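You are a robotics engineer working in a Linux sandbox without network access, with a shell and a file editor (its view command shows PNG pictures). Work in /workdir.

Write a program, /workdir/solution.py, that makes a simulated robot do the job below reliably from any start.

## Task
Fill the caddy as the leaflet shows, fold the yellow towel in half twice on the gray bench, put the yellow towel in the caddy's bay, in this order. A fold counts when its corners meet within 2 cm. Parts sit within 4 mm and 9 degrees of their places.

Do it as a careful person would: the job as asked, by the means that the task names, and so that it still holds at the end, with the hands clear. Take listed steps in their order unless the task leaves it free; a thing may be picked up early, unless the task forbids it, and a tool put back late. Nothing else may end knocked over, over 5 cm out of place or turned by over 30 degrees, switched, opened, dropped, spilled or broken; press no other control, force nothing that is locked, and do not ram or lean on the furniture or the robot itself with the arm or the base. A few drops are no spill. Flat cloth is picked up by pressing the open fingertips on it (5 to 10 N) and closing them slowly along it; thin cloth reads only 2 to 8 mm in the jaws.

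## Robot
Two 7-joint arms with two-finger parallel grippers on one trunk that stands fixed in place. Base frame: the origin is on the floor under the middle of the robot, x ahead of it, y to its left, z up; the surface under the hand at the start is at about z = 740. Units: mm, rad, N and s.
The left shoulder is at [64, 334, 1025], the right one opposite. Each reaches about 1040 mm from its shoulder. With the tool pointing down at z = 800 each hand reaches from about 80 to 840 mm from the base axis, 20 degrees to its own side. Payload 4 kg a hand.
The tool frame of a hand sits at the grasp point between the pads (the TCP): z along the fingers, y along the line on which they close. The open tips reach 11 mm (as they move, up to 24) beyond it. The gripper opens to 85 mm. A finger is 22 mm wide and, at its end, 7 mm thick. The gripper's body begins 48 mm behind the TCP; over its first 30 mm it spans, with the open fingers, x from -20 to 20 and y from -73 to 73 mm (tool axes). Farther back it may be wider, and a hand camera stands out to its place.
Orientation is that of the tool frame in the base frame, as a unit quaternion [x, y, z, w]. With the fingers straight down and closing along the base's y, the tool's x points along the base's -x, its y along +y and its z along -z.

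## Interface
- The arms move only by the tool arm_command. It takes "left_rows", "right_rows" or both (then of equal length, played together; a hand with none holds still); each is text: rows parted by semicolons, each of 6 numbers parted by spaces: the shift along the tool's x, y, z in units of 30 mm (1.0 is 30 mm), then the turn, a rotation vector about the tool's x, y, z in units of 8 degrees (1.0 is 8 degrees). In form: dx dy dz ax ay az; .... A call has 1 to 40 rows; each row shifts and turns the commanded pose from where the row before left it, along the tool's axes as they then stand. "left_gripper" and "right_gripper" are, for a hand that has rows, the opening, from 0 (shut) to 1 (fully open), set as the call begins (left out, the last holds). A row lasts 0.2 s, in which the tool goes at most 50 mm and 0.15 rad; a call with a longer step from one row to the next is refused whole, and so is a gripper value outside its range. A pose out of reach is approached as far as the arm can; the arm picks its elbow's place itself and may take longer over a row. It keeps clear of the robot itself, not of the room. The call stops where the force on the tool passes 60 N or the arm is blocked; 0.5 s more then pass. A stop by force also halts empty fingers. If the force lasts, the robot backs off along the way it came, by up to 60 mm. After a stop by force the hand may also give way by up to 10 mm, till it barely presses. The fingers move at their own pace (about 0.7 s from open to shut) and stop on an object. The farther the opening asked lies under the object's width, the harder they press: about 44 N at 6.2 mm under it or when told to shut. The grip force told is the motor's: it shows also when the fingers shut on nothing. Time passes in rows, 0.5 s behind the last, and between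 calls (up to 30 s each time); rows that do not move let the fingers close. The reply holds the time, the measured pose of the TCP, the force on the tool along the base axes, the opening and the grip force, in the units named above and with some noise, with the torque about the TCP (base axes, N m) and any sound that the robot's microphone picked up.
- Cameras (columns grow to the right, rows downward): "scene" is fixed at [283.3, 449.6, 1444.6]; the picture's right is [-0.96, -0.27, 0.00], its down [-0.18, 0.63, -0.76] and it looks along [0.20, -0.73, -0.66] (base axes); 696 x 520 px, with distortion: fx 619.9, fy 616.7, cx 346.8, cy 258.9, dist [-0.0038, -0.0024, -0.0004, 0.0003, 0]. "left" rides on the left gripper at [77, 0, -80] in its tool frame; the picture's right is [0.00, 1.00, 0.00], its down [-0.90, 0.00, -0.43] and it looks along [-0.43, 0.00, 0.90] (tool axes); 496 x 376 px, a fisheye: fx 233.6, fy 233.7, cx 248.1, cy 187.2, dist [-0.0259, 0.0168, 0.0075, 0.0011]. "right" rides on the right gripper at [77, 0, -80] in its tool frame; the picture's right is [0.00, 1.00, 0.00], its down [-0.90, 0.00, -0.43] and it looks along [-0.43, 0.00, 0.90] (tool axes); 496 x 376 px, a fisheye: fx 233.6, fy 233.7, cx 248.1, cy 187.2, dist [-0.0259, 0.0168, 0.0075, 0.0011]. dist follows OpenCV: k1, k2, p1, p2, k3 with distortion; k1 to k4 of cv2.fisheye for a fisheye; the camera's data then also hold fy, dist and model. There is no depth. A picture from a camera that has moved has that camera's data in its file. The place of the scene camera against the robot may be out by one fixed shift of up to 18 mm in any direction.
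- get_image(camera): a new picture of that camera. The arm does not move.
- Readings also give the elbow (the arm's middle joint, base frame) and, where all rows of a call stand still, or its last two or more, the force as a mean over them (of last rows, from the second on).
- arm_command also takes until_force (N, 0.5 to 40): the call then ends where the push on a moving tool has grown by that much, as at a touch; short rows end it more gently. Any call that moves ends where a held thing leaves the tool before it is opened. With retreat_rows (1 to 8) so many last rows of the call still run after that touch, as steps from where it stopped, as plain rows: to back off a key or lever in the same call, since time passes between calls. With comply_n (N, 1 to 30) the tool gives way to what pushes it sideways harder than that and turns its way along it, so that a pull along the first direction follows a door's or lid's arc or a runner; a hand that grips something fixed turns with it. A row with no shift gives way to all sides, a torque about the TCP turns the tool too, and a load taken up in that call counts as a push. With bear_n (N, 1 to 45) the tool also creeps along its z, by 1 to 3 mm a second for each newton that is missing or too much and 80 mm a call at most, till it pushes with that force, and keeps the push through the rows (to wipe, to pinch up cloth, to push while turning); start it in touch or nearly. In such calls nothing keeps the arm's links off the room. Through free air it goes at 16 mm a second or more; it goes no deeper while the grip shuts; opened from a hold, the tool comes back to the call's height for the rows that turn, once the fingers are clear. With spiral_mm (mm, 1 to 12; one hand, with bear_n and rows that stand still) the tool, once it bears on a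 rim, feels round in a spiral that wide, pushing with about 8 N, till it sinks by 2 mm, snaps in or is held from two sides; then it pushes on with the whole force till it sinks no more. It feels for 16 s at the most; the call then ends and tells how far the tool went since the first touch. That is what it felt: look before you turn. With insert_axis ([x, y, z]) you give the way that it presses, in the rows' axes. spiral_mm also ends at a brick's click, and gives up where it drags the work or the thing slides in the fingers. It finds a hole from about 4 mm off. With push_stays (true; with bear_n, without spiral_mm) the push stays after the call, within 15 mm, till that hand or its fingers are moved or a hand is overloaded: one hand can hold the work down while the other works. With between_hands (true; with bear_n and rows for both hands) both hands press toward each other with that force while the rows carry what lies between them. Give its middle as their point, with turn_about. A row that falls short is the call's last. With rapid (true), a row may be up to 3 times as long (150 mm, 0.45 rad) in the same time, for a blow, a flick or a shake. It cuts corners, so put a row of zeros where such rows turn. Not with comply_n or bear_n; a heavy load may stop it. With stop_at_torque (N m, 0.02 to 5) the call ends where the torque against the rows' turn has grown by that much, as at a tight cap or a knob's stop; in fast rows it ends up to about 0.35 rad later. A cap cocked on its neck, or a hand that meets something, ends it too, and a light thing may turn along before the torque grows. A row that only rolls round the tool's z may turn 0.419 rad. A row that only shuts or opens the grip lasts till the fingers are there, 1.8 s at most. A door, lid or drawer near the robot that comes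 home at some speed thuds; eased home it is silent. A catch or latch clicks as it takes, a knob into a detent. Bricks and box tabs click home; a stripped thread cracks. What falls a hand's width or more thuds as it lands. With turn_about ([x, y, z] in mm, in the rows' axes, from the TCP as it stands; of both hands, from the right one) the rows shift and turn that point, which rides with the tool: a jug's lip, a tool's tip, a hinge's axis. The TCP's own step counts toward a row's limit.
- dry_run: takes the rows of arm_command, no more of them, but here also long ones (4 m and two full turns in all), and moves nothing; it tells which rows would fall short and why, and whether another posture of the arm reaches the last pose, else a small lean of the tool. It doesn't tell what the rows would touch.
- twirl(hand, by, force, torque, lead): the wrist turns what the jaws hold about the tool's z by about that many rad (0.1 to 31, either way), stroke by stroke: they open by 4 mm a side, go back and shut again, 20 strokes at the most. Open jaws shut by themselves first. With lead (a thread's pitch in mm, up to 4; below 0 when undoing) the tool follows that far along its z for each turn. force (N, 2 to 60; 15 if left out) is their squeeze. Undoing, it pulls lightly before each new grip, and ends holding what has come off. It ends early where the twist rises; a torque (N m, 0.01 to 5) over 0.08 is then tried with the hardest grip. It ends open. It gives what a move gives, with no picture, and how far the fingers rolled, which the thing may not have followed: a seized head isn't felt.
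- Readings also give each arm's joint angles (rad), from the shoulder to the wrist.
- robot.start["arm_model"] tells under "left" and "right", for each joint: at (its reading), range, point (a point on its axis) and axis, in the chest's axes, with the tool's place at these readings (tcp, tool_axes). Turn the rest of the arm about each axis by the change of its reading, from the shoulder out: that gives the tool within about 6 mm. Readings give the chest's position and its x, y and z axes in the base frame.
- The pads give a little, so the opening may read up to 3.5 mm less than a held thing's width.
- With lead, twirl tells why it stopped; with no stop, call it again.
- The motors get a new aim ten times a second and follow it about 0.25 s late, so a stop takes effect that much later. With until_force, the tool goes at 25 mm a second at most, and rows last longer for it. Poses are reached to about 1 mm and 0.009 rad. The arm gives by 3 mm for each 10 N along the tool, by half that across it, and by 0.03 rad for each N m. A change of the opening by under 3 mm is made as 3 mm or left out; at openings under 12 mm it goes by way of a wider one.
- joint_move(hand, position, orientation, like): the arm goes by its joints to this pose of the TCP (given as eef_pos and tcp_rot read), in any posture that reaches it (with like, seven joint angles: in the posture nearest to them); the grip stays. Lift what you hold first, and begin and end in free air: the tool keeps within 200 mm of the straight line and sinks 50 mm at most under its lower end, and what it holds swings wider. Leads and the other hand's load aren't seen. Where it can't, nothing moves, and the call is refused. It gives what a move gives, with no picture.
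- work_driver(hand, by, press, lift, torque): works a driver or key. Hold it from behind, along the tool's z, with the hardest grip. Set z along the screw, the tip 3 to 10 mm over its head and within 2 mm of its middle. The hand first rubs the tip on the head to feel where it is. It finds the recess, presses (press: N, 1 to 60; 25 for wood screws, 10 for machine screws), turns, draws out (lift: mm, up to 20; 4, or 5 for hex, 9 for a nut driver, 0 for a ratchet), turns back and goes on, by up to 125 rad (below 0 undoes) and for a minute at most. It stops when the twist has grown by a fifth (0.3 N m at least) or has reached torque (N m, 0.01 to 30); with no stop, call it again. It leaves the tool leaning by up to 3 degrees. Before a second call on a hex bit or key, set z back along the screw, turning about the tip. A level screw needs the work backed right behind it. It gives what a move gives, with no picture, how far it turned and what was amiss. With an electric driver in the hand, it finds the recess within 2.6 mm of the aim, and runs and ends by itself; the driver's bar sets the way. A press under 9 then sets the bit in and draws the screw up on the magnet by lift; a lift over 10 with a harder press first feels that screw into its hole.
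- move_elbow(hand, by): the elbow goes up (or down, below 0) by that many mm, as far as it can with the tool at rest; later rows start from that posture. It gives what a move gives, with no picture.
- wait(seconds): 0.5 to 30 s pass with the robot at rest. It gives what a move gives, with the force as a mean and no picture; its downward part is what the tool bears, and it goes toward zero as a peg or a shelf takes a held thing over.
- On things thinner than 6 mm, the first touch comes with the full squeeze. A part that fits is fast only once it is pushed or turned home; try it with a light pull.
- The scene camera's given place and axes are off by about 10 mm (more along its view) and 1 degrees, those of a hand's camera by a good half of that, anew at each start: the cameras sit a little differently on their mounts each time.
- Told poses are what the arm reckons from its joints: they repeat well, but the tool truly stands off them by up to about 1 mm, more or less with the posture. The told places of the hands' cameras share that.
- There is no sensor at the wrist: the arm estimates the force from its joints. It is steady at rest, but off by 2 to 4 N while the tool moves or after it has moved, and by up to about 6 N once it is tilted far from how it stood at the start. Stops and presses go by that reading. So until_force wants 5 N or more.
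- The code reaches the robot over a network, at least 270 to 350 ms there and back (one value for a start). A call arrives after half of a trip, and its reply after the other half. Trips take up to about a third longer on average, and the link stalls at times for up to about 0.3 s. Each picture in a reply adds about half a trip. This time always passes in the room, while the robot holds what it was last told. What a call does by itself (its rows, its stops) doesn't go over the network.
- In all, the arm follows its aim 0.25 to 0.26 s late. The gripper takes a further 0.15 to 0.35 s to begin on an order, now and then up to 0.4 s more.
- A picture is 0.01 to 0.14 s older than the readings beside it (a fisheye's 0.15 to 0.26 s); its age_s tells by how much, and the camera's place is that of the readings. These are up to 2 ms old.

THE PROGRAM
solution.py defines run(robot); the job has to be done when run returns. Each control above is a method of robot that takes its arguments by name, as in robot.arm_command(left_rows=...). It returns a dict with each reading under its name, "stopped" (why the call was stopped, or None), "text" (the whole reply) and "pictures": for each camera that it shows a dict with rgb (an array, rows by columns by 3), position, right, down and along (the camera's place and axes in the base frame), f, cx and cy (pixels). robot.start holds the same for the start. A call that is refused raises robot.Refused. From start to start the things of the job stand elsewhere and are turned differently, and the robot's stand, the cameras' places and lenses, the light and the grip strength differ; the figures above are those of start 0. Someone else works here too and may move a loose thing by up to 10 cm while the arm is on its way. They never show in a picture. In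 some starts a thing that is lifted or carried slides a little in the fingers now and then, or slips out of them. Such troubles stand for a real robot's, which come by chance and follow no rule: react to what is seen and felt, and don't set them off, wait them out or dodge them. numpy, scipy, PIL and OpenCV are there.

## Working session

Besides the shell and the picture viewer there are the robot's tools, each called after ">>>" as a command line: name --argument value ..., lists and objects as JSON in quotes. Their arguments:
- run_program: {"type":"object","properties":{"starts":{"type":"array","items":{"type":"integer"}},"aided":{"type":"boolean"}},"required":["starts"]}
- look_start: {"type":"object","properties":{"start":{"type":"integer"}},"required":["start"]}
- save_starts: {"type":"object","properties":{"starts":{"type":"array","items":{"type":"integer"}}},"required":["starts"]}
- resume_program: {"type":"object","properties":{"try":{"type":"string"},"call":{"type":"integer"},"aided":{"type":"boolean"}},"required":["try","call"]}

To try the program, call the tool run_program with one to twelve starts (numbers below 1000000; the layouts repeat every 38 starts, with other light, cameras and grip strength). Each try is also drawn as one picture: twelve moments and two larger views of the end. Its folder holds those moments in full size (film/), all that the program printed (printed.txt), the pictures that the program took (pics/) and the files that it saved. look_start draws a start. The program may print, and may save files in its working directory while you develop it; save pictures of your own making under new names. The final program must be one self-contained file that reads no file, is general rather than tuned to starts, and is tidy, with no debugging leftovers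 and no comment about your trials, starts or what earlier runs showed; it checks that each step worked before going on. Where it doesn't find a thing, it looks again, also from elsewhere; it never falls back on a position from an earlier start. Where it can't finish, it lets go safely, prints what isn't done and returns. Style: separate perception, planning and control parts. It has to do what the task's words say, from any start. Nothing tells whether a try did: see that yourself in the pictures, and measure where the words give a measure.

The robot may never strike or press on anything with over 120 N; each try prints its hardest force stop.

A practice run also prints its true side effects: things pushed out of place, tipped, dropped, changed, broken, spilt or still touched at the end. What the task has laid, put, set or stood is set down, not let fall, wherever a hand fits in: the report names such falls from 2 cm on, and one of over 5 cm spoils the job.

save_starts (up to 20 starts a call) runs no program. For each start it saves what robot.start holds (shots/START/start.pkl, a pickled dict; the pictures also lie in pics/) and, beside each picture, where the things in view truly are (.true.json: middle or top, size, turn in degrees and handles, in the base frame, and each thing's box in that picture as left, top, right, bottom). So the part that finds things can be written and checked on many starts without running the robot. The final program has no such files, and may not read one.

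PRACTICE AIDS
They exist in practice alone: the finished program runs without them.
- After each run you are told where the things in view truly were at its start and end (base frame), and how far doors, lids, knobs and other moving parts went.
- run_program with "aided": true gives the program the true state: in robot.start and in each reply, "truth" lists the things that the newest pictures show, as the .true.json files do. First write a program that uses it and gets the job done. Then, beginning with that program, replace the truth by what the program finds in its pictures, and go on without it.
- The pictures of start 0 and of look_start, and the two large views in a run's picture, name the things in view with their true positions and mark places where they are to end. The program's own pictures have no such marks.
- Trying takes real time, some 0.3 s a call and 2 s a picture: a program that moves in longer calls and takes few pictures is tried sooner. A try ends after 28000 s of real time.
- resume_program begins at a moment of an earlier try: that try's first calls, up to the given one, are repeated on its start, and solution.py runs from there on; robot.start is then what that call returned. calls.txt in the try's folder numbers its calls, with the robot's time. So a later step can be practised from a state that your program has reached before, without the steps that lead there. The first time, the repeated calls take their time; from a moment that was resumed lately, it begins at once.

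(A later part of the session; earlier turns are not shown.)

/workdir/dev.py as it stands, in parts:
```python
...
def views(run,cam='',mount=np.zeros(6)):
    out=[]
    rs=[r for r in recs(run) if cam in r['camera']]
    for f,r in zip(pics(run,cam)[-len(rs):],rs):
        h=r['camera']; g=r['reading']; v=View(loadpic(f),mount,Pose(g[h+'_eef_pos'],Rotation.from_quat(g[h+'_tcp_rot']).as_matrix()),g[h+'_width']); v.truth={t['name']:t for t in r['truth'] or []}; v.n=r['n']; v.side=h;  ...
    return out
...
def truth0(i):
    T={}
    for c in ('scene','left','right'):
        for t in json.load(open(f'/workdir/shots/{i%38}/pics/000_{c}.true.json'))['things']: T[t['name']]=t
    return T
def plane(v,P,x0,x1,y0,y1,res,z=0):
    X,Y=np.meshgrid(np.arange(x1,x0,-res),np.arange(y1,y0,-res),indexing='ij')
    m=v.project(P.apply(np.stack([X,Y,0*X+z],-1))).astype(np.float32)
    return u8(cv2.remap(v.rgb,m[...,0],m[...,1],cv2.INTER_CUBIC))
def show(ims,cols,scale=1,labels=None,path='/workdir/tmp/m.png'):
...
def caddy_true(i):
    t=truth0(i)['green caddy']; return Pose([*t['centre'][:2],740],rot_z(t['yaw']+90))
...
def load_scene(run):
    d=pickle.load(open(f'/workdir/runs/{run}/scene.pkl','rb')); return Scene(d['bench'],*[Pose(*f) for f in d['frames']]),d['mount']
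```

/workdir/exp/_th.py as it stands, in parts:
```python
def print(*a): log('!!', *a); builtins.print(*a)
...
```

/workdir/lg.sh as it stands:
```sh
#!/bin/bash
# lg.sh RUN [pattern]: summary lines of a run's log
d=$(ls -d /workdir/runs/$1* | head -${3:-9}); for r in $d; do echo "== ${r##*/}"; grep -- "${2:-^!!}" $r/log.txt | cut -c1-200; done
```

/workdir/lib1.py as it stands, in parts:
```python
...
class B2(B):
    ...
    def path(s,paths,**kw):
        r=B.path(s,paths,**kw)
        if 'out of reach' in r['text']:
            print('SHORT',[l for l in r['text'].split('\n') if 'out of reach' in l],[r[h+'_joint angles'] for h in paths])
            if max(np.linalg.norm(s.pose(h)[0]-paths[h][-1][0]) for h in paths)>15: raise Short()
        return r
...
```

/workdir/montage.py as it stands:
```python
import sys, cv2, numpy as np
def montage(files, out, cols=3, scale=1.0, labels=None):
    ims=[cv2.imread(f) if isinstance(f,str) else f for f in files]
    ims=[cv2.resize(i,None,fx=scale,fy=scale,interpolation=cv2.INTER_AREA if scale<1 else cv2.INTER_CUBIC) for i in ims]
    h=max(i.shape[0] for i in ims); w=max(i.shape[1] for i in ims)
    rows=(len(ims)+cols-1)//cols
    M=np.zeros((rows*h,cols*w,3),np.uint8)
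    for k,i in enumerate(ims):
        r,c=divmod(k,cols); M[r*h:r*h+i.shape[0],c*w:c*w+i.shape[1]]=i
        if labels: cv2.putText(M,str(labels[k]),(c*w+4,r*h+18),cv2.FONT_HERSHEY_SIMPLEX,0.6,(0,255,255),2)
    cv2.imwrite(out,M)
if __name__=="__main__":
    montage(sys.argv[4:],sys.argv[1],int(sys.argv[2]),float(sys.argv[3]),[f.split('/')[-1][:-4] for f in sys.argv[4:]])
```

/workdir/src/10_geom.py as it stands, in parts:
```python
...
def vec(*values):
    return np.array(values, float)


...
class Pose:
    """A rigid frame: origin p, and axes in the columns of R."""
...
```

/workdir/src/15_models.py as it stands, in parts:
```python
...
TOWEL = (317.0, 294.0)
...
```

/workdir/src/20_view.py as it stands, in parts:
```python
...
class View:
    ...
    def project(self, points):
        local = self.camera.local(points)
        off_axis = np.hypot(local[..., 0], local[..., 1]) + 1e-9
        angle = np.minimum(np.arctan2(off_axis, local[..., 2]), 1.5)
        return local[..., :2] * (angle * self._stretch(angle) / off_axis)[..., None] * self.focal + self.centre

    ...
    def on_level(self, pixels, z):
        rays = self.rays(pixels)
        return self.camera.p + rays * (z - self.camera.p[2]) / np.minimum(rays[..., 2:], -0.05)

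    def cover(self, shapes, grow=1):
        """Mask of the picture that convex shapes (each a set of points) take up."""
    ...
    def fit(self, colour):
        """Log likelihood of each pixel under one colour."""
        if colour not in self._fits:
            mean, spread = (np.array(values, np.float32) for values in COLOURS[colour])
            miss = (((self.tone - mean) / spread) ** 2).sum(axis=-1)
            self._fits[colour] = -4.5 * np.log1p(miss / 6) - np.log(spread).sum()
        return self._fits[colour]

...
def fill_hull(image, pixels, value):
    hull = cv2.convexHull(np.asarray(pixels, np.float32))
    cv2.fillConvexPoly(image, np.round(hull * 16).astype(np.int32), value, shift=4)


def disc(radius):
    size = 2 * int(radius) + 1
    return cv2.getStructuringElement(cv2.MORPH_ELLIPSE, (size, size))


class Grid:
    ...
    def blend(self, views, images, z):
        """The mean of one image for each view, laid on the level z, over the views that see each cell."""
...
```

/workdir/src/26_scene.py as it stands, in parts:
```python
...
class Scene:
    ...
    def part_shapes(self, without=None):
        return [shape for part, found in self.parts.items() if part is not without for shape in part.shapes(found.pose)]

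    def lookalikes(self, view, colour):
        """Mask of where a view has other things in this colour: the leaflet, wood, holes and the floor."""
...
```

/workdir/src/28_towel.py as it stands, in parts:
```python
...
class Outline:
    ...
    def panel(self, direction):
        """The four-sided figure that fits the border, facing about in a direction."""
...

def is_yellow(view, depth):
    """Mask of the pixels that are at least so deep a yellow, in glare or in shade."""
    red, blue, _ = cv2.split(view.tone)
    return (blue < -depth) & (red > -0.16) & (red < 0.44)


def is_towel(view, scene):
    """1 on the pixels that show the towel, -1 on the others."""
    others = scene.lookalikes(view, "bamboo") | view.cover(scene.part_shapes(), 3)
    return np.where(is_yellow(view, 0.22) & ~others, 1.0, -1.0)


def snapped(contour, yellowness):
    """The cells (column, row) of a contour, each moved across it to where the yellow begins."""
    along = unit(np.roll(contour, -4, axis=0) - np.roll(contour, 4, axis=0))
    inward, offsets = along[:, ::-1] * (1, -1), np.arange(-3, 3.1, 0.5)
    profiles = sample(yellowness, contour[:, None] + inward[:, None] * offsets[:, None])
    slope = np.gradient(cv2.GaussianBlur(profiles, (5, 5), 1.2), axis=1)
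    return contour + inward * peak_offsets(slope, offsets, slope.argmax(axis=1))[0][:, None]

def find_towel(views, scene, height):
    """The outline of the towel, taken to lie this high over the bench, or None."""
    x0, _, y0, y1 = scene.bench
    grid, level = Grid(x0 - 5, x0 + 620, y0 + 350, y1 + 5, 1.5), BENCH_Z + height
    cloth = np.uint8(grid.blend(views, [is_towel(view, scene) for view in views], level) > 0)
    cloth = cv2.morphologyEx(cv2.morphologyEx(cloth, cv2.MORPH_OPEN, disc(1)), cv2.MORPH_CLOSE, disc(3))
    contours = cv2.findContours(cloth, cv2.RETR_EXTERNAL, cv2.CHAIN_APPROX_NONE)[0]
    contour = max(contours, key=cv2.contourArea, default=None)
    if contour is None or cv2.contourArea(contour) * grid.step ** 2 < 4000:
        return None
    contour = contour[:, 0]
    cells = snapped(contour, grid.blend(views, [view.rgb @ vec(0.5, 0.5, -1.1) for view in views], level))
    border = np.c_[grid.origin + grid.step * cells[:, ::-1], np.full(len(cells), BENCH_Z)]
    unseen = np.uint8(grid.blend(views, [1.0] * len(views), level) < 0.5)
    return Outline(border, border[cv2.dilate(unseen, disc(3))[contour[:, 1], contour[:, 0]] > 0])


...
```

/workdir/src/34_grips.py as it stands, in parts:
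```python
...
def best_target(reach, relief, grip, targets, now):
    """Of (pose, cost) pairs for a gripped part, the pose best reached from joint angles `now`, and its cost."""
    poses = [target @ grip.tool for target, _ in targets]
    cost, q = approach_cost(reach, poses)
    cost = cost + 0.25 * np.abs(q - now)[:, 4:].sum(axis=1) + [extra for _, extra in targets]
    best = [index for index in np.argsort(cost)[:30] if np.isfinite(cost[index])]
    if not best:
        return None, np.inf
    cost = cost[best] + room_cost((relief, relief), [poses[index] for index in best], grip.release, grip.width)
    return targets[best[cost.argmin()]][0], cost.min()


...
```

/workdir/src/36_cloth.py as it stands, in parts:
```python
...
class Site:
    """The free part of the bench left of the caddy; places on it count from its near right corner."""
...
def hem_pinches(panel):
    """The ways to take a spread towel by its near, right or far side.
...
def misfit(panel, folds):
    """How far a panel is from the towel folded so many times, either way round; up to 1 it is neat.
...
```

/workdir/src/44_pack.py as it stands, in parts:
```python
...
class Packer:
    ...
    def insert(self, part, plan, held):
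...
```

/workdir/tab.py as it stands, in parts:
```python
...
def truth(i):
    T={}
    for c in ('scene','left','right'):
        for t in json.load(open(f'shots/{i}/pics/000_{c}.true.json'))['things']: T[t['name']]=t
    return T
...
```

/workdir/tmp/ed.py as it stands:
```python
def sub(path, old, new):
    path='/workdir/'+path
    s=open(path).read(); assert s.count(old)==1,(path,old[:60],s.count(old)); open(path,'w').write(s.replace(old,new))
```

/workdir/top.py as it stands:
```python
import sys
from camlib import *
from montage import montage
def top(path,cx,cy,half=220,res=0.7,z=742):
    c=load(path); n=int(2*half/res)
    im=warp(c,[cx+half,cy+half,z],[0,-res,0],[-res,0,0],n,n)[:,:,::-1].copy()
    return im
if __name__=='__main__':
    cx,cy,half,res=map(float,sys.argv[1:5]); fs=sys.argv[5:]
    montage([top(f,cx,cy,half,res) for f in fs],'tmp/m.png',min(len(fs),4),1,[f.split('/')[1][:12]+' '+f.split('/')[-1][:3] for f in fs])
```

```bash
cd /workdir && grep -B1 -A1 " joint" runs/01[5-7]*/log.txt runs/045*/log.txt | cut -c1-200 | head -60; grep -c "cannot reach a pose" runs/0*/log.txt | grep -v ":0"
```

```text
runs/015_start26/log.txt-  #196 arm_c t404.6 r526 r[ 653.5 -408.3 1033.2] F[ 2.7  1.4 -2.2] w21.9 q[-1.   0.2  0.1  2.1  1.7]  
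runs/015_start26/log.txt:  #197 joint t416.7 r541 r[ 474.4 -700.4 1059.8] F[ 0.6 -2.7  1.2] w21.9 q[ 0.1  1.9  1.   0.4 -1.3]  
runs/015_start26/log.txt-  #198 arm_c t419.7 r545 r[ 474.6 -700.8  797.7] F[ 0.5 -1.  -0.4] w21.9 q[-0.3  2.2  2.4  0.8 -2.8]  
--
runs/017_start9/log.txt-  #105 arm_c t201.9 r311 r[ 377.6 -376.4 1039.4] F[ 3.3 -0.2 -2.3] w19.6 q[0.1 1.9 0.5 1.4 1.1]  
runs/017_start9/log.txt:  #106 joint t208.3 r321 r[ 457.7 -310.7 1039.5] F[-2.1 -2.   3.4] w19.6 q[ 0.   2.3 -1.4  1.1  2.4]  
runs/017_start9/log.txt-!! texture roller: the right arm cannot get to a pose
--
runs/017_start9/log.txt-  #111 arm_c t233.3 r360 r[ 458.7 -310.7 1039.9] F[-1.7 -1.6  4.7] w35.7 q[-0.4  2.3  1.8 -1.  -0.8]  
runs/017_start9/log.txt:  #112 joint t243.3 r372 r[ 374.4 -376.9 1040. ] F[ 0.8 -0.8  0.7] w35.7 q[-0.1  1.8  0.   1.3  2.2]  
runs/017_start9/log.txt-  #113 arm_c t244.9 r374 r[ 373.3 -377.1  979.8] F[ 1.4 -1.5  2. ] w35.7 q[-0.1  2.   0.   1.1  2.2]  
--
runs/045_start26/log.txt-  #193 arm_c t354.6 r600 r[ 353.7 -496.8 1040.2] F[ 3.5  1.4 -0.6] w42.0/0 q[-0.2  1.8  2.5 -1.5  2.3] {'right_gripper': 0.49} 
runs/045_start26/log.txt:  #194 joint t370.0 r621 r[ 444.9 -528.3 1039.7] F[ 0.7  0.7 -0.5] w42.0/0 q[-0.   1.2  0.1  1.7  0.2]  
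runs/045_start26/log.txt-  #195 arm_c t372.1 r624 r[ 444.6 -527.4  871. ] F[ 0.9 -0.3  0.1] w42.0/0 q[-0.   1.5  0.1  1.2  0.1] {'right_gripper': 0.49} 
--
runs/045_start3/log.txt-  #198 move_ t372.8 r777 r[ 500.1  -31.7 1148. ] F[-0.5 -2.1 -2.8] w85.3/0 q[-1.9  2.   1.4  0.3  3. ] {'by': 354.15} 
runs/045_start3/log.txt:!! SHORT ['right hand out of reach, approached as far as the arm can: row 2 (row 2: joint 7 at its end (1 is at the shoulder); short by 10.0 mm and 0.0 rad)']
runs/045_start3/log.txt-  #199 arm_c t374.5 r781 r[ 543.7  -10.9 1142.4] F[-0.3 -2.7 -2.5] w85.3/0 q[-2.3  1.9  1.6  0.8  3.1] {'right_gripper': 1.0} 
runs/045_start3/log.txt-  #200 arm_c t375.8 r785 r[ 543.4  -11.  1142.7] F[-0.3 -2.6 -2.5] w85.3/0 q[-2.3  1.9  1.6  0.8  3.1] {'right_gripper': 1.0} 
runs/045_start3/log.txt:  #201 joint t388.2 r830 r[ 551.5   -6.6 1142.1] F[-1.5 -1.8 -3.5] w85.3/0 q[-0.   1.9 -1.7  1.3 -0.7]  
runs/045_start3/log.txt-  #202 arm_c t389.7 r836 r[ 552.4   -7.4 1141.4] F[-1.7 -2.5 -3.7] w85.3/0 q[-0.   1.9 -1.7  1.3 -0.8] {'right_gripper': 1.0} 
runs/015_start26/log.txt:7
runs/045_start9/log.txt:8
```

```bash
cd /workdir && python3 - <<'E'
import sys; sys.path.insert(0,'tmp')
from ed import sub
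sub('src/34_grips.py','''    cost = cost + 0.25 * np.abs(q - now)[:, 4:].sum(axis=1) + [extra for _, extra in targets]
''','''    bends_back = q[:, 5] * now[5] < 0
    cost = cost + 0.25 * np.abs(q - now)[:, 4:].sum(axis=1) + 3 * bends_back + [extra for _, extra in targets]
''')
E
time python3 tmp/pl.py "[9,25,27,31,35,2,19,20,22,18,32,26,28,30,34]" 1 "(0,90,180,270)" | cut -c1-250
```

```text
9 0 ['slip jar c7.6 s0.15', 'texture roller c8.1 s0.13']
9 90 ['slip jar c5.3 s0.68', 'texture roller c7.6 s0.12']
9 180 ['slip jar c5.4 s0.68', 'texture roller c8.1 s0.13']
9 270 ['slip jar c6.1 s0.29', 'texture roller c7.6 s0.12']
25 0 ['slip jar c5.8 s0.58']
25 90 ['slip jar c5.0 s0.55']
25 180 ['slip jar c5.1 s0.47']
25 270 ['slip jar c5.8 s0.65']
27 0 ['slip jar c7.0 s0.32']
27 90 ['slip jar c8.4 s0.15']
27 180 ['slip jar c7.5 s0.17']
27 270 ['slip jar c6.4 s0.32']
31 0 ['slip jar c6.3 s0.36']
31 90 ['slip jar c5.7 s0.51']
31 180 ['slip jar c5.2 s0.51']
31 270 ['slip jar c6.1 s0.26']
35 0 ['slip jar c7.8 s0.14']
35 90 ['slip jar c5.8 s0.62']
35 180 ['slip jar c5.5 s0.56']
35 270 ['slip jar c6.7 s0.22']
2 0 ['texture roller c5.5 s0.64']
2 90 ['texture roller c5.7 s0.67']
2 180 ['texture roller c5.5 s0.64']
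2 270 ['texture roller c5.7 s0.67']
19 0 ['texture roller c8.3 s-0.01']
19 90 ['texture roller c5.5 s0.55']
19 180 ['texture roller c8.3 s-0.01']
19 270 ['texture roller c5.5 s0.55']
20 0 ['texture roller c6.1 s0.63']
20 90 ['texture roller c6.1 s0.6']
20 180 ['texture roller c6.1 s0.63']
20 270 ['texture roller c6.1 s0.6']
22 0 ['texture roller c7.2 s0.08']
22 90 ['texture roller c5.7 s0.61']
22 180 ['texture roller c7.2 s0.08']
22 270 ['texture roller c5.7 s0.61']
18 0 ['round stamp c8.4 s0.05']
18 90 ['round stamp c11.7 s0.2']
18 180 ['round stamp c7.3 s0.28']
18 270 ['round stamp c7.0 s0.28']
32 0 ['round stamp c6.6 s0.19']
32 90 ['round stamp c5.7 s0.61']
32 180 ['round stamp c8.1 s0.17']
32 270 ['round stamp c5.8 s0.39']
26 0 ['square stamp c6.6 s0.58']
26 90 ['square stamp c5.1 s0.54']
26 180 ['square stamp c8.5 s0.1']
26 270 ['square stamp c6.4 s0.44']
28 0 ['square stamp c8.3 s0.31']
28 90 ['square stamp c8.1 s0.58']
28 180 ['square stamp c5.1 s0.44']
28 270 ['square stamp c6.6 s0.35']
30 0 ['square stamp c5.0 s0.62']
30 90 ['square stamp c6.6 s0.42']
30 180 ['square stamp c5.0 s0.4']
30 270 ['square stamp c6.8 s0.25']
34 0 ['square stamp c7.4 s0.13']
34 90 ['square stamp c7.9 s0.17']
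34 180 ['square stamp c5.3 s0.65']
34 270 ['square stamp c8.0 s0.31']
real	1m6.120s
user	1m4.662s
sys	0m1.652s
```

```bash
cd /workdir && (python3 tmp/pl.py "range(38)" 0 "(90,)" > tmp/pl_all.txt 2>&1 &) ; cat tmp/top.py; ./lg.sh 045_start13 | grep -v "tip\|caught" | cut -c1-150; ./lg.sh 045_start3 | grep -v "tip\|caught" | cut -c1-150
```

```text
import sys; sys.path.insert(0,'/workdir')
from dev import *
# top.py cols run:n,n ... : rectified views with true corners
ims=[];L=[]
for a in sys.argv[2:]:
    run,ns=a.split(':'); d=pickle.load(open(f'runs/{run}/scene.pkl','rb')); sc=Scene(d['bench'],*[Pose(*f) for f in d['frames']]); S=Site(sc)
    for v in views(run,'right',d['mount']):
        if v.n in eval(ns+','):
            im=plane(v,Pose(S.corner),-30,480,-30,500,1.5,4).copy()
            for k,c in enumerate(v.truth.get('yellow towel',{}).get('own_corners',[])):
                q=v.on_level(v.project(np.array(c,float)),744)-S.corner; cv2.putText(im,str(k),(int((500-q[1])/1.5)-3,int((480-q[0])/1.5)+3),0,0.4,(255,0,0),1)
            ims.append(im); L.append(f'{run[4:]} {v.n}')
show(ims,int(sys.argv[1]),min(1.5,1300/353/int(sys.argv[1])),L)
== 045_start13
!!   look#11 area 0.20 cut 0 C [[94,18,1],[39,73,24],[188,31,1],[194,-59,3]]
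!! STEP fetch #11 t27.2
!!   look#14 area 0.19 cut 0 C [[94,18,1],[39,73,24],[188,31,1],[194,-59,3]]
!!   pinch r w3.7 at[80,26] corner 11
!! FILLED #175 t317.1
!!   look#177 area 0.23 cut 0 C [[285,134,11],[301,89,50],[280,179,9],[154,142,1]]
!! STEP open_out #177 t320.4
!!   pinch r w2.4 at[176,129] corner 11
!!   look#222 area 0.24 cut 0 C [[196,136,1],[275,125,1],[146,130,1],[36,165,1]]
!! STEP open_out #222 t414.6
!!   pinch l w3.7 at[33,173] corner 6
!! STEP fetch #254 t485.0
!!   look#257 area 0.11 cut 0 C [[187,125,27],[165,100,1],[150,186,2],[266,185,31]]
!!   pinch r w3.1 at[165,164] corner 24
!!   look#268 area 0.29 cut 0 C [[371,73,34],[276,7,10],[305,45,14],[228,189,1]]
!! STEP open_out #268 t523.1
!!   pinch l w2.7 at[235,188] corner 5
!!   look#301 area 0.43 cut 81 C [[159,183,19],[260,-4,7],[65,237,1],[287,408,7]]
!!   pinch r w2.4 at[86,238] corner 15
!!   look#315 area 0.27 cut 0 C [[135,132,1],[41,78,1],[342,12,11],[293,284,21]]
!! STEP open_out #315 t643.1
!!   pinch r w2.4 at[63,98] corner 16
!!   look#350 area 0.35 cut 64 C [[123,183,14],[293,-8,8],[90,227,10],[292,391,67]]
!!   pinch r w2.4 at[110,230] corner 16
!!   look#362 area 0.33 cut 0 C [[129,151,1],[33,58,1],[338,4,7],[386,257,3]]
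!! STEP open_out #362 t761.5
!!   pinch r w2.7 at[55,80] corner 18
!!   look#408 area 0.32 cut 54 C [[122,172,15],[295,6,18],[102,216,7],[291,393,62]]
!!   pinch r w2.4 at[122,219] corner 13
!!   look#420 area 0.37 cut 0 C [[139,144,1],[42,71,1],[300,14,25],[401,228,14]]
!! STEP open_out #420 t903.4
!!   pinch r w2.4 at[69,86] corner 19
!!   look#455 area 0.37 cut 52 C [[154,182,18],[283,4,18],[100,227,8],[291,397,53]]
!!   pinch r w2.0 at[121,232] corner 16
!!   look#467 area 0.46 cut 0 C [[163,182,1],[37,97,1],[335,9,8],[369,265,4]]
!! STEP open_out #467 t1018.1
!!   pinch r w2.4 at[61,117] corner 19
!!   look#502 area 0.29 cut 52 C [[146,201,19],[301,28,1],[118,207,7],[287,414,40]]
!! towel: the fingers did not catch it
!!   look#517 area 0.38 cut 0 C [[141,205,14],[294,30,1],[127,209,13],[324,413,8]]
!! STEP open_out #517 t1135.8
!!   pinch r w8.2 at[310,39] corner 10
!!   look#549 area 0.29 cut 50 C [[152,180,11],[285,24,17],[104,218,11],[289,399,43]]
!!   pinch r w2.0 at[124,223] corner 17
!!   look#562 area 0.32 cut 0 C [[142,122,1],[76,92,1],[336,1,1],[396,235,39]]
!! STEP open_out #562 t1244.3
!!   pinch r w2.4 at[85,98] corner 5
!!   look#596 area 0.27 cut 51 C [[157,181,12],[318,3,16],[112,202,7],[290,400,41]]
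!!   pinch r w2.0 at[133,207] corner 17
!!   look#608 area 0.37 cut 0 C [[144,154,1],[46,116,1],[333,3,12],[385,244,55]]
!! ENOUGH
!! END spread 366 t1359.9
== 045_start3
!!   look#11 area 0.24 cut 0 C [[290,-42,1],[241,28,17],[384,-58,20],[402,-132,31]]
!! STEP fetch #11 t27.5
!!   look#14 area 0.24 cut 0 C [[290,-42,1],[241,28,17],[384,-58,20],[402,-132,31]]
!!   pinch r w6.3 at[270,6] corner 30
!! FILLED #175 t316.4
!!   look#177 area 0.31 cut 0 C [[247,103,2],[383,49,8],[183,162,1],[75,105,1]]
!! STEP open_out #177 t319.8
!!   pinch r w2.1 at[124,31] corner 69
!! SHORT ['right hand out of reach, approached as far as the arm can: row 1']
!! SHORT ['right hand out of reach, approached as far as the arm can: row 2 (row 2: joint 7 at its end (1 is at the shoulder); short by 10.0 mm and 0.
!!   look#215 area 0.49 cut 37 C [[120,176,3],[290,398,26],[92,203,1],[298,-11,6]]
!! towel: the fingers did not catch it
!!   look#230 area 0.46 cut 0 C [[110,184,6],[310,394,7],[88,212,5],[272,-8,4]]
!! STEP open_out #230 t452.9
!!   pinch r w2.3 at[274,18] corner 11
!!   look#264 area 0.49 cut 40 C [[112,240,1],[290,392,12],[151,113,1],[285,0,22]]
!! towel: the fingers did not catch it
!! STEP fetch #277 t563.1
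!!   look#279 area 0.46 cut 0 C [[110,247,1],[287,401,1],[132,136,1],[257,13,22]]
!! towel: the fingers did not catch it
!!   look#296 area 0.48 cut 0 C [[109,247,1],[287,401,1],[133,136,1],[259,11,9]]
!! STEP open_out #296 t601.8
!! towel: the fingers did not catch it
!! STEP fetch #309 t631.5
!!   look#311 area 0.47 cut 0 C [[109,248,1],[287,401,1],[133,135,1],[260,10,9]]
!!   pinch r w2.1 at[264,38] corner 11
!!   look#324 area 0.26 cut 0 C [[146,111,7],[154,164,2],[244,182,1],[341,51,1]]
!! STEP open_out #324 t671.5
!!   pinch l w2.1 at[121,235] corner 70
!!   look#359 area 0.52 cut 66 C [[286,421,7],[165,244,8],[327,-3,14],[158,175,1]]
!!   pinch r w1.7 at[153,223] corner 24
!!   look#371 area 0.64 cut 0 C [[325,253,4],[195,299,6],[87,7,10],[309,-4,5]]
!! STEP open_out #371 t789.2
!! towel: the fingers did not catch it
!!   look#388 area 0.68 cut 0 C [[326,248,2],[194,298,6],[87,8,10],[301,-11,5]]
!! STEP open_out #388 t830.6
!!   pinch r w1.7 at[144,12] corner 39
!! towel: the hands did not get it to its place: stopped in row 10 (right hand): the held thing left the tool; the commanded pose is now the measured 
!! STEP fetch #403 t870.3
!!   look#405 area 0.22 cut 0 C [[157,116,20],[163,127,5],[173,204,29],[178,35,1]]
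!!   pinch r w3.6 at[154,23] corner 22
!!   look#418 area 0.24 cut 0 C [[252,143,19],[94,179,2],[231,167,4],[329,90,1]]
!! STEP open_out #418 t911.0
!!   pinch l w2.1 at[116,168] corner 12
!! towel: the hands did not get it to its place: stopped in row 4 (left hand): the held thing left the tool; the commanded pose is now the measured on
!!   look#458 area 0.20 cut 0 C [[199,147,26],[100,224,1],[158,119,17],[284,160,17]]
!! STEP open_out #458 t1005.7
!!   pinch l w2.3 at[57,192] corner 46
!!   look#506 area 0.38 cut 27 C [[206,103,1],[259,331,43],[155,226,1],[317,12,3]]
!!   pinch r w2.1 at[169,244] corner 32
!!   look#518 area 0.53 cut 0 C [[107,168,13],[368,149,1],[306,-18,24],[73,-21,10]]
!! STEP open_out #518 t1147.4
!!   pinch r w1.7 at[88,-8] corner 13
!!   look#552 area 0.45 cut 43 C [[118,174,1],[290,394,47],[95,177,1],[321,-8,1]]
!!   pinch r w1.7 at[114,185] corner 9
!!   look#564 area 0.75 cut 0 C [[72,334,1],[362,309,5],[324,2,1],[41,25,8]]
!! STEP lay_anew #564 t1261.2
!!   pinch l w1.7 at[351,298] corner 7 r w2.3 at[302,19] corner 21
!!   look#577 area 0.80 cut 0 C [[34,295,1],[326,318,1],[343,15,1],[71,-12,1]]
!! ENOUGH
!! END spread 417 t1296.0
```

```bash
cd /workdir && python3 tmp/top.py 4 045_start13:301,315,350,362,420,467,562,608 045_start3:215,264,359,371,506,518,564,577
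```

```text
(no output)
```

View /workdir/tmp/m.png

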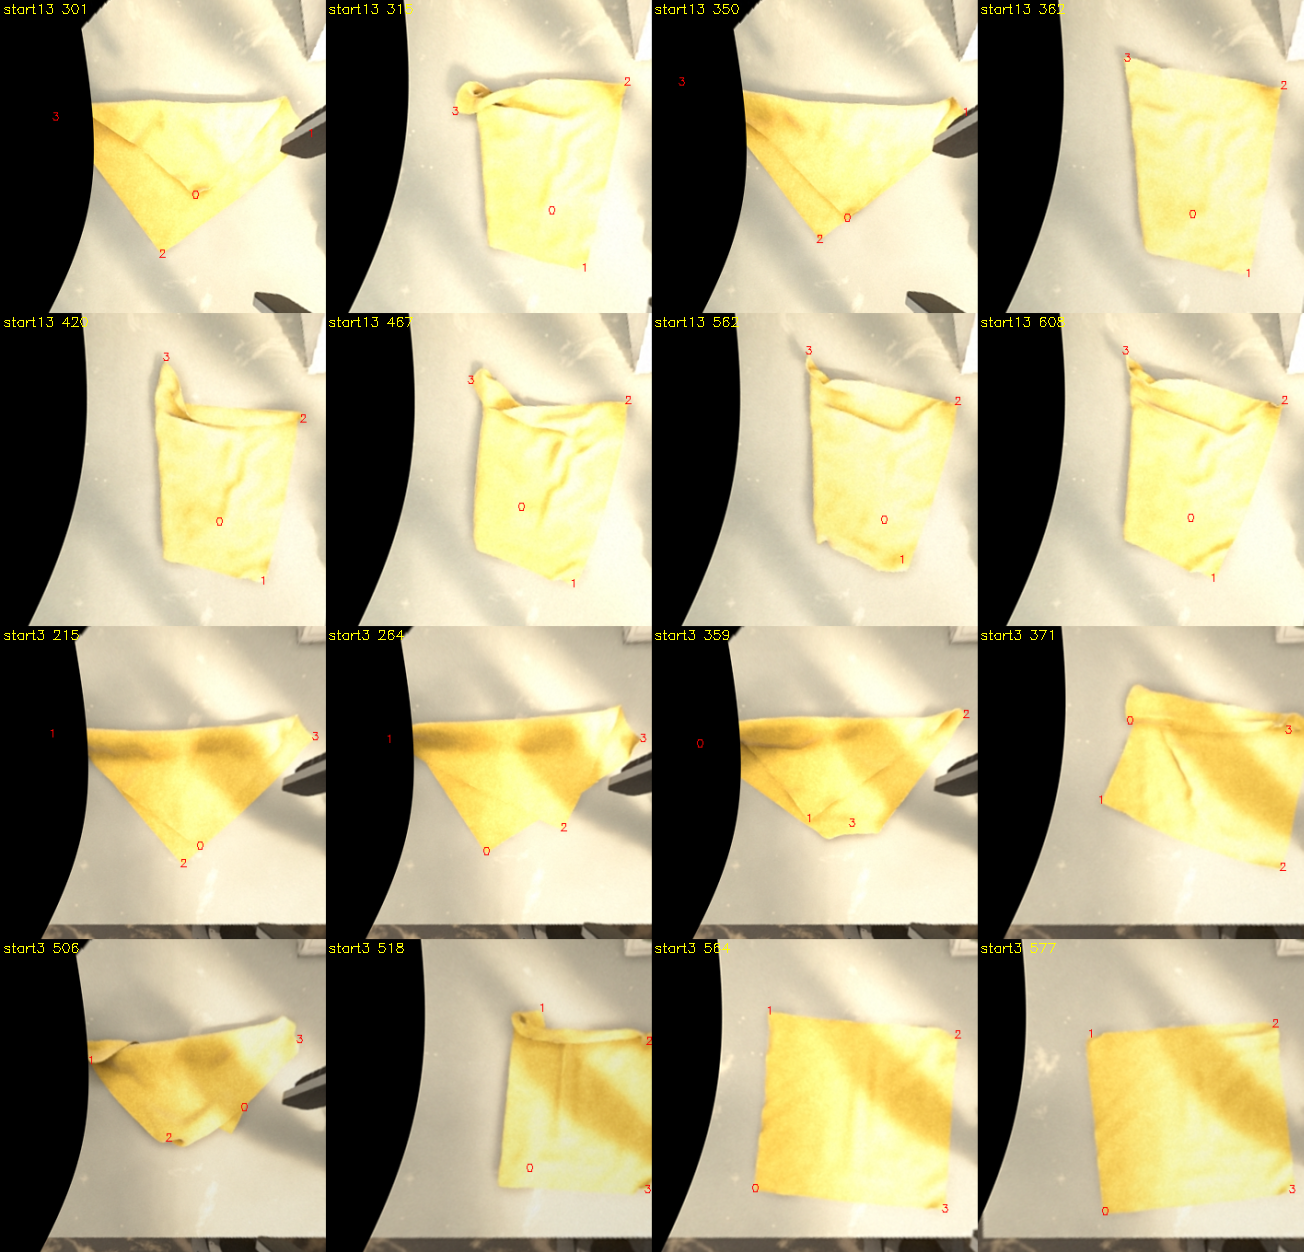

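```bash
cd /workdir && cat > tmp/gl.py <<'E'
import sys; sys.path.insert(0,'/workdir')
from dev import *
ims=[];L=[]
for a in sys.argv[1:]:
    run,ns=a.split(':'); sc,m=load_scene(run); S=Site(sc)
    for v in views(run,'right',m):
        if v.n in eval(ns+','):
            im=plane(v,Pose(S.corner),-30,480,-60,420,1.5,4).astype(np.float32)
            R,G,B=cv2.split(im)
            ims+= [im,(B-120)*255/135,(G-200)*255/55,(G-B)*3]; L+=[f'{run[4:]} {v.n}','B','G','G-B']
show(ims,4,1,L)
E
python3 tmp/gl.py 045_start13:301,315,467 045_start3:577
```

```text
(no output)
```

View /workdir/tmp/m.png

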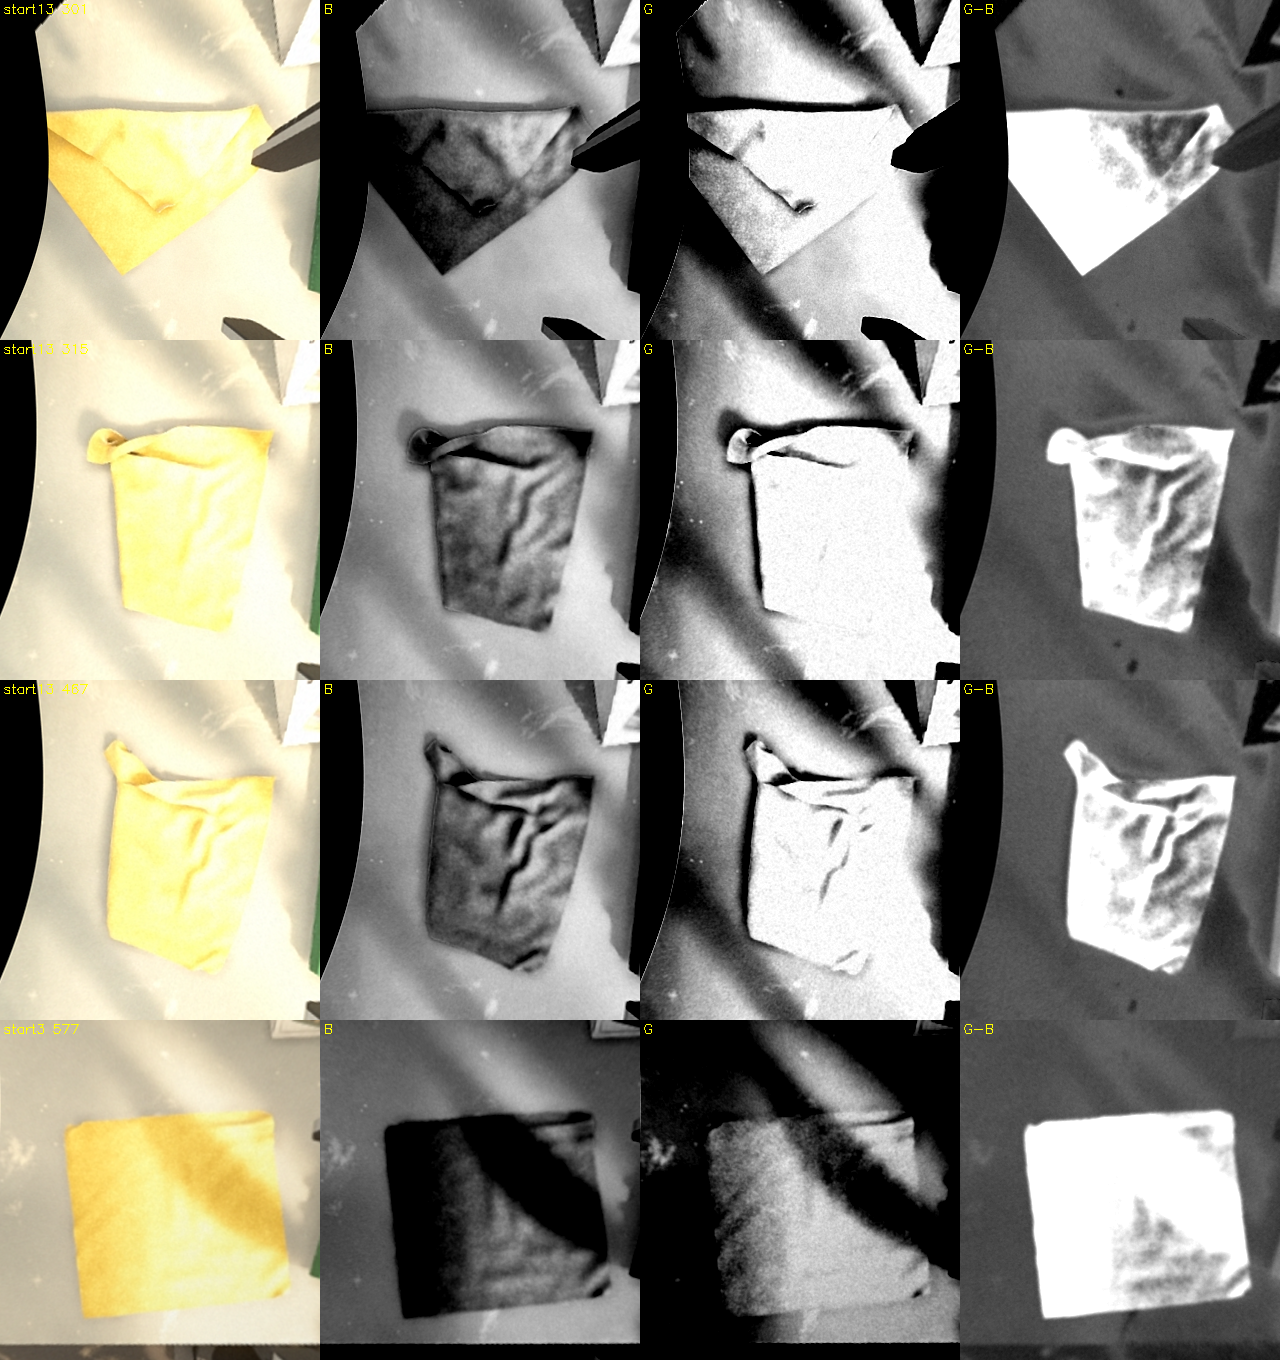

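```bash
cd /workdir && cat > tmp/gl2.py <<'E'
import sys; sys.path.insert(0,'/workdir')
from dev import *
runs=[f'011_start{i}' for i in (0,2,4,8,9,13,18,21,26,29,30,31)]+['045_start3','045_start13','045_start9','045_start26','038_start7','038_start8','038_start20','038_start21','036_start30','017_start11','008_start14']
for run in runs:
    i=int(run.split('start')[1]); T=truth0(i); b=T['gray bench']['top']; be=(b[0]-390,b[0]+390,b[1]-690,b[1]+690); C=caddy_true(i)
    try: vs=views(run,'right',np.full(6,1e-6))
    except Exception as e: print(run,e); continue
    rows=[]
    for v in vs[::max(1,len(vs)//12)]:
        g=v.ground; d=cv2.GaussianBlur(v.rgb@vec(0,1,-1).astype(np.float32),(0,0),0.7); G=v.rgb[...,1]
        if v.camera.R[2,2]>-0.7: continue
        ok=(v.clear>0)&(g[...,0]>be[0]+15)&(g[...,0]<be[0]+430)&(g[...,1]>C.p[1]+170)&(g[...,1]<be[3]-15)
        y=cv2.dilate(np.uint8(is_yellow(v,0.2)),disc(5)); cs=cv2.findContours(y,0,1)[0]
        for c in cs:
            if cv2.contourArea(c)>300: cv2.fillConvexPoly(y,cv2.convexHull(c),1)
        ok&=y==0
        gray=(v.fit('bench')>3)&(v.clear>0)
        if ok.sum()<2000 or gray.sum()<100: continue
        u=np.median(d[gray]); br=ok&(G>215)
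        rows.append((u,np.median(G[gray]),np.percentile(d[ok],99.5)-u,np.percentile(d[br],99)-u if br.sum()>300 else np.nan))
    if rows: r=np.array(rows); print(run,len(r),'usual',r[:,0].min().round(),r[:,0].max().round(),'G',r[:,1].min(),r[:,1].max(),'excess',r[:,2].round().astype(int),'bright',np.nan_to_num(r[:,3],nan=-99).max().round())
E
python3 tmp/gl2.py; cat tmp/pl_all.txt | cut -c1-200
```

```text
011_start0 13 usual 22.0 28.0 G 129.0 175.0 excess [7 6 5 3 4 3 4 4 3 3 3 3 3] bright -99.0
011_start2 9 usual 15.0 19.0 G 130.0 185.0 excess [3 5 6 5 3 4 3 2 3] bright -99.0
011_start4 7 usual 20.0 23.0 G 170.0 235.0 excess [3 4 3 2 3 2 3] bright 4.0
011_start8 9 usual 21.0 26.0 G 160.0 222.0 excess [6 5 4 5 5 6 4 4 5] bright 6.0
011_start9 7 usual 21.0 24.0 G 172.0 215.0 excess [6 8 5 3 5 4 4] bright 9.0
011_start13 8 usual 20.0 29.0 G 151.0 253.0 excess [11 16 17 14 12 19 19  8] bright 18.0
011_start18 8 usual 19.0 21.0 G 188.0 223.0 excess [5 5 4 2 4 4 5 3] bright 5.0
0 90 ['texture roller NONE']
1 90 []
2 90 ['texture roller c5.7 s0.67']
3 90 ['slip jar c4.0 s0.36']
4 90 []
5 90 ['bamboo rib c3.5 s0.16']
6 90 []
7 90 []
8 90 ['blue rib c7.6 s0.13']
9 90 ['slip jar c5.3 s0.68', 'texture roller c7.6 s0.12']
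10 90 []
11 90 []
12 90 []
13 90 []
14 90 []
15 90 []
16 90 []
17 90 []
18 90 ['round stamp c11.7 s0.2']
19 90 ['blue rib c3.5 s0.25', 'bamboo rib c3.7 s0.13', 'texture roller c5.5 s0.55', 'round stamp c3.7 s0.28']
20 90 ['bamboo rib c3.7 s0.11', 'texture roller c6.1 s0.6']
Traceback (most recent call last):
  File "/workdir/tmp/pl.py", line 34, in <module>
    for flip in eval(sys.argv[3]): sim(i,int(sys.argv[2]),flip)
                                   ~~~^^^^^^^^^^^^^^^^^^^^^^^^^
  File "/workdir/tmp/pl.py", line 11, in sim
    sc,T=scene_true(i); st=pickle.load(open(f'shots/{i}/start.pkl','rb')); reach=Reach(st['arm_model']['right'],np.array(st['chest position'],float))
         ~~~~~~~~~~^^^
  File "/workdir/tmp/pl.py", line 6, in scene_true
    T=truth0(i); b=T['gray bench']['top']; be=(b[0]-390,b[0]+390,b[1]-690,b[1]+690); C=caddy_true(i)
                   ~^^^^^^^^^^^^^^
KeyError: 'gray bench'Traceback (most recent call last):
  File "/workdir/tmp/gl2.py", line 5, in <module>
    i=int(run.split('start')[1]); T=truth0(i); b=T['gray bench']['top']; be=(b[0]-390,b[0]+390,b[1]-690,b[1]+690); C=caddy_true(i)
                                                 ~^^^^^^^^^^^^^^
KeyError: 'gray bench'
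```

```bash
cd /workdir && python3 - <<'E'
import sys; sys.path.insert(0,'tmp')
from ed import sub
sub('src/28_towel.py','''def is_yellow(view, depth):
    """Mask of the pixels that are at least so deep a yellow, in glare or in shade."""
    red, blue, _ = cv2.split(view.tone)
    return (blue < -depth) & (red > -0.16) & (red < 0.44)


def is_towel(view, scene):
    """1 on the pixels that show the towel, -1 on the others."""
    others = scene.lookalikes(view, "bamboo") | view.cover(scene.part_shapes(), 3)
    return np.where(is_yellow(view, 0.22) & ~others, 1.0, -1.0)
''','''def is_yellow(view, depth):
    """Mask of the pixels that are at least so deep a yellow."""
    red, blue, _ = cv2.split(view.tone)
    return (blue < -depth) & (red > -0.16) & (red < 0.44)


def is_bleached_yellow(view):
    """Mask of the pixels in glare that are still a little yellower than the bench can be."""
    _, green, blue = cv2.split(cv2.GaussianBlur(view.rgb, (0, 0), 0.7))
    bench = (view.fit("bench") > 3) & (view.clear > 0)
    usual = np.median((green - blue)[bench]) if bench.any() else 25.0
    return (green > 215) & (green - blue > usual + 17) & is_yellow(view, 0.0)


def is_towel(view, scene):
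    """1 on the pixels that show the towel, -1 on the others."""
    others = scene.lookalikes(view, "bamboo") | view.cover(scene.part_shapes(), 3)
    return np.where((is_yellow(view, 0.22) | is_bleached_yellow(view)) & ~others, 1.0, -1.0)
''')
sub('src/28_towel.py','view.rgb @ vec(0.5, 0.5, -1.1)','view.rgb @ vec(0, 1, -1)')
E
cat > tmp/ol.py <<'E'
import sys; sys.path.insert(0,'/workdir')
from dev import *
# ol.py cols run:n,n ... : outlines on rectified views
ims=[];L=[]
for a in sys.argv[2:]:
    run,ns=a.split(':'); sc,m=load_scene(run); S=Site(sc)
    for v in views(run,'right',m):
        if v.n in eval(ns+','):
            im=plane(v,Pose(S.corner),-30,450,-70,440,1.5,3).copy()
            o=find_towel([v],sc,3)
            q=o.border-S.corner; pts=np.c_[(440-q[:,1])/1.5,(450-q[:,0])/1.5]
            cv2.polylines(im,[np.int32(pts*16)],True,(0,0,255),1,cv2.LINE_AA,4)
            for k,c in enumerate(v.truth.get('yellow towel',{}).get('own_corners',[])):
                q=v.on_level(v.project(np.array(c,float)),743)-S.corner; cv2.putText(im,str(k),(int((440-q[1])/1.5)-3,int((450-q[0])/1.5)+3),0,0.4,(255,0,0),1)
            p=o.panel(10)
            ims.append(im); L.append(f'{run[4:]} {v.n} a{o.area/np.prod(TOWEL):.2f} m{misfit(p,0):.1f} {[round(h[0]) for h in hem_pinches(p)]}')
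show(ims,int(sys.argv[1]),min(1.5,1400/340/int(sys.argv[1])),L)
E
python3 tmp/ol.py 4 045_start13:301,315,350,362,420,467,562,608 045_start3:371,388,518,564,577 040_start8:188 038_start7:81 038_start8:81
```

```text
(no output)
```

View /workdir/tmp/m.png

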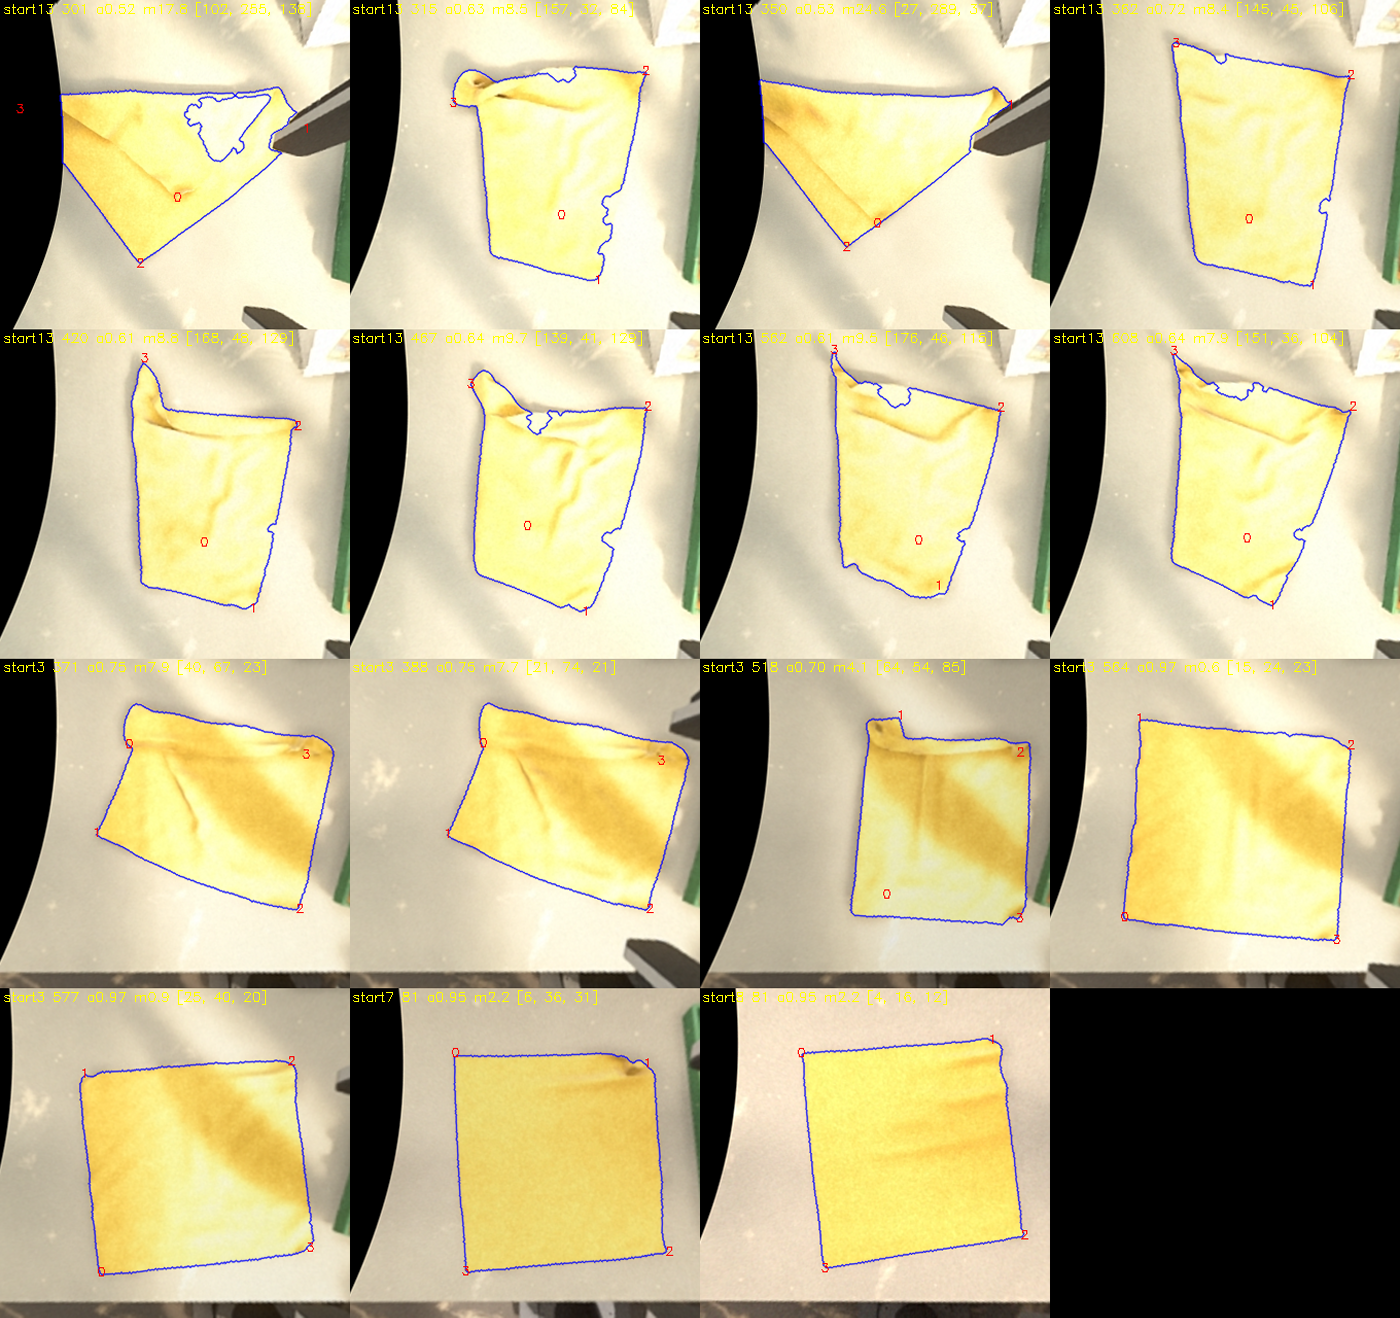

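```bash
cd /workdir && python3 - <<'E'
import sys; sys.path.insert(0,'tmp')
from ed import sub
sub('src/28_towel.py','''def is_bleached_yellow(view):
    """Mask of the pixels in glare that are still a little yellower than the bench can be."""
    _, green, blue = cv2.split(cv2.GaussianBlur(view.rgb, (0, 0), 0.7))
    bench = (view.fit("bench") > 3) & (view.clear > 0)
    usual = np.median((green - blue)[bench]) if bench.any() else 25.0
    return (green > 215) & (green - blue > usual + 17) & is_yellow(view, 0.0)


def is_towel(view, scene):
    """1 on the pixels that show the towel, -1 on the others."""
    others = scene.lookalikes(view, "bamboo") | view.cover(scene.part_shapes(), 3)
    return np.where((is_yellow(view, 0.22) | is_bleached_yellow(view)) & ~others, 1.0, -1.0)
''','''def is_towel(view, scene):
    """1 on the pixels that show the towel, 0 on those where glare may have bleached it, -1 on the others."""
    _, green, blue = cv2.split(cv2.GaussianBlur(view.rgb, (0, 0), 0.7))
    bench = (view.fit("bench") > 3) & (view.clear > 0)
    tint = green - blue - (np.median((green - blue)[bench]) if bench.any() else 25)
    sure = is_yellow(view, 0.22) | (is_yellow(view, 0) & (green > 215) & (tint > 19))
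    others = scene.lookalikes(view, "bamboo") | view.cover(scene.part_shapes(), 3)
    return np.select([others, sure, (green > 238) & (tint > 0)], [-1, 1, 0], -1)


def largest_contour(mask):
    """The cells (column, row) round the largest patch of a mask, less its specks and cracks."""
    mask = cv2.morphologyEx(cv2.morphologyEx(np.uint8(mask), cv2.MORPH_OPEN, disc(1)), cv2.MORPH_CLOSE, disc(3))
    contours = cv2.findContours(mask, cv2.RETR_EXTERNAL, cv2.CHAIN_APPROX_NONE)[0]
    return max(contours, key=cv2.contourArea, default=np.zeros((1, 1, 2), np.int32))[:, 0]
''')
sub('src/28_towel.py','''    cloth = np.uint8(grid.blend(views, [is_towel(view, scene) for view in views], level) > 0)
    cloth = cv2.morphologyEx(cv2.morphologyEx(cloth, cv2.MORPH_OPEN, disc(1)), cv2.MORPH_CLOSE, disc(3))
    contours = cv2.findContours(cloth, cv2.RETR_EXTERNAL, cv2.CHAIN_APPROX_NONE)[0]
    contour = max(contours, key=cv2.contourArea, default=None)
    if contour is None or cv2.contourArea(contour) * grid.step ** 2 < 4000:
        return None
    contour = contour[:, 0]
''','''    votes = grid.blend(views, [is_towel(view, scene) for view in views], level)
    hull = np.zeros(votes.shape, np.uint8)
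    fill_hull(hull, largest_contour(votes > 0.2), 1)
    contour = largest_contour((hull > 0) & (votes > -0.2))
    if cv2.contourArea(contour) * grid.step ** 2 < 4000:
        return None
''')
E
python3 tmp/ol.py 4 045_start13:301,315,350,362,420,467,562,608,11,177,222,268 045_start3:11,177,324,405
```

```text
(no output)
```

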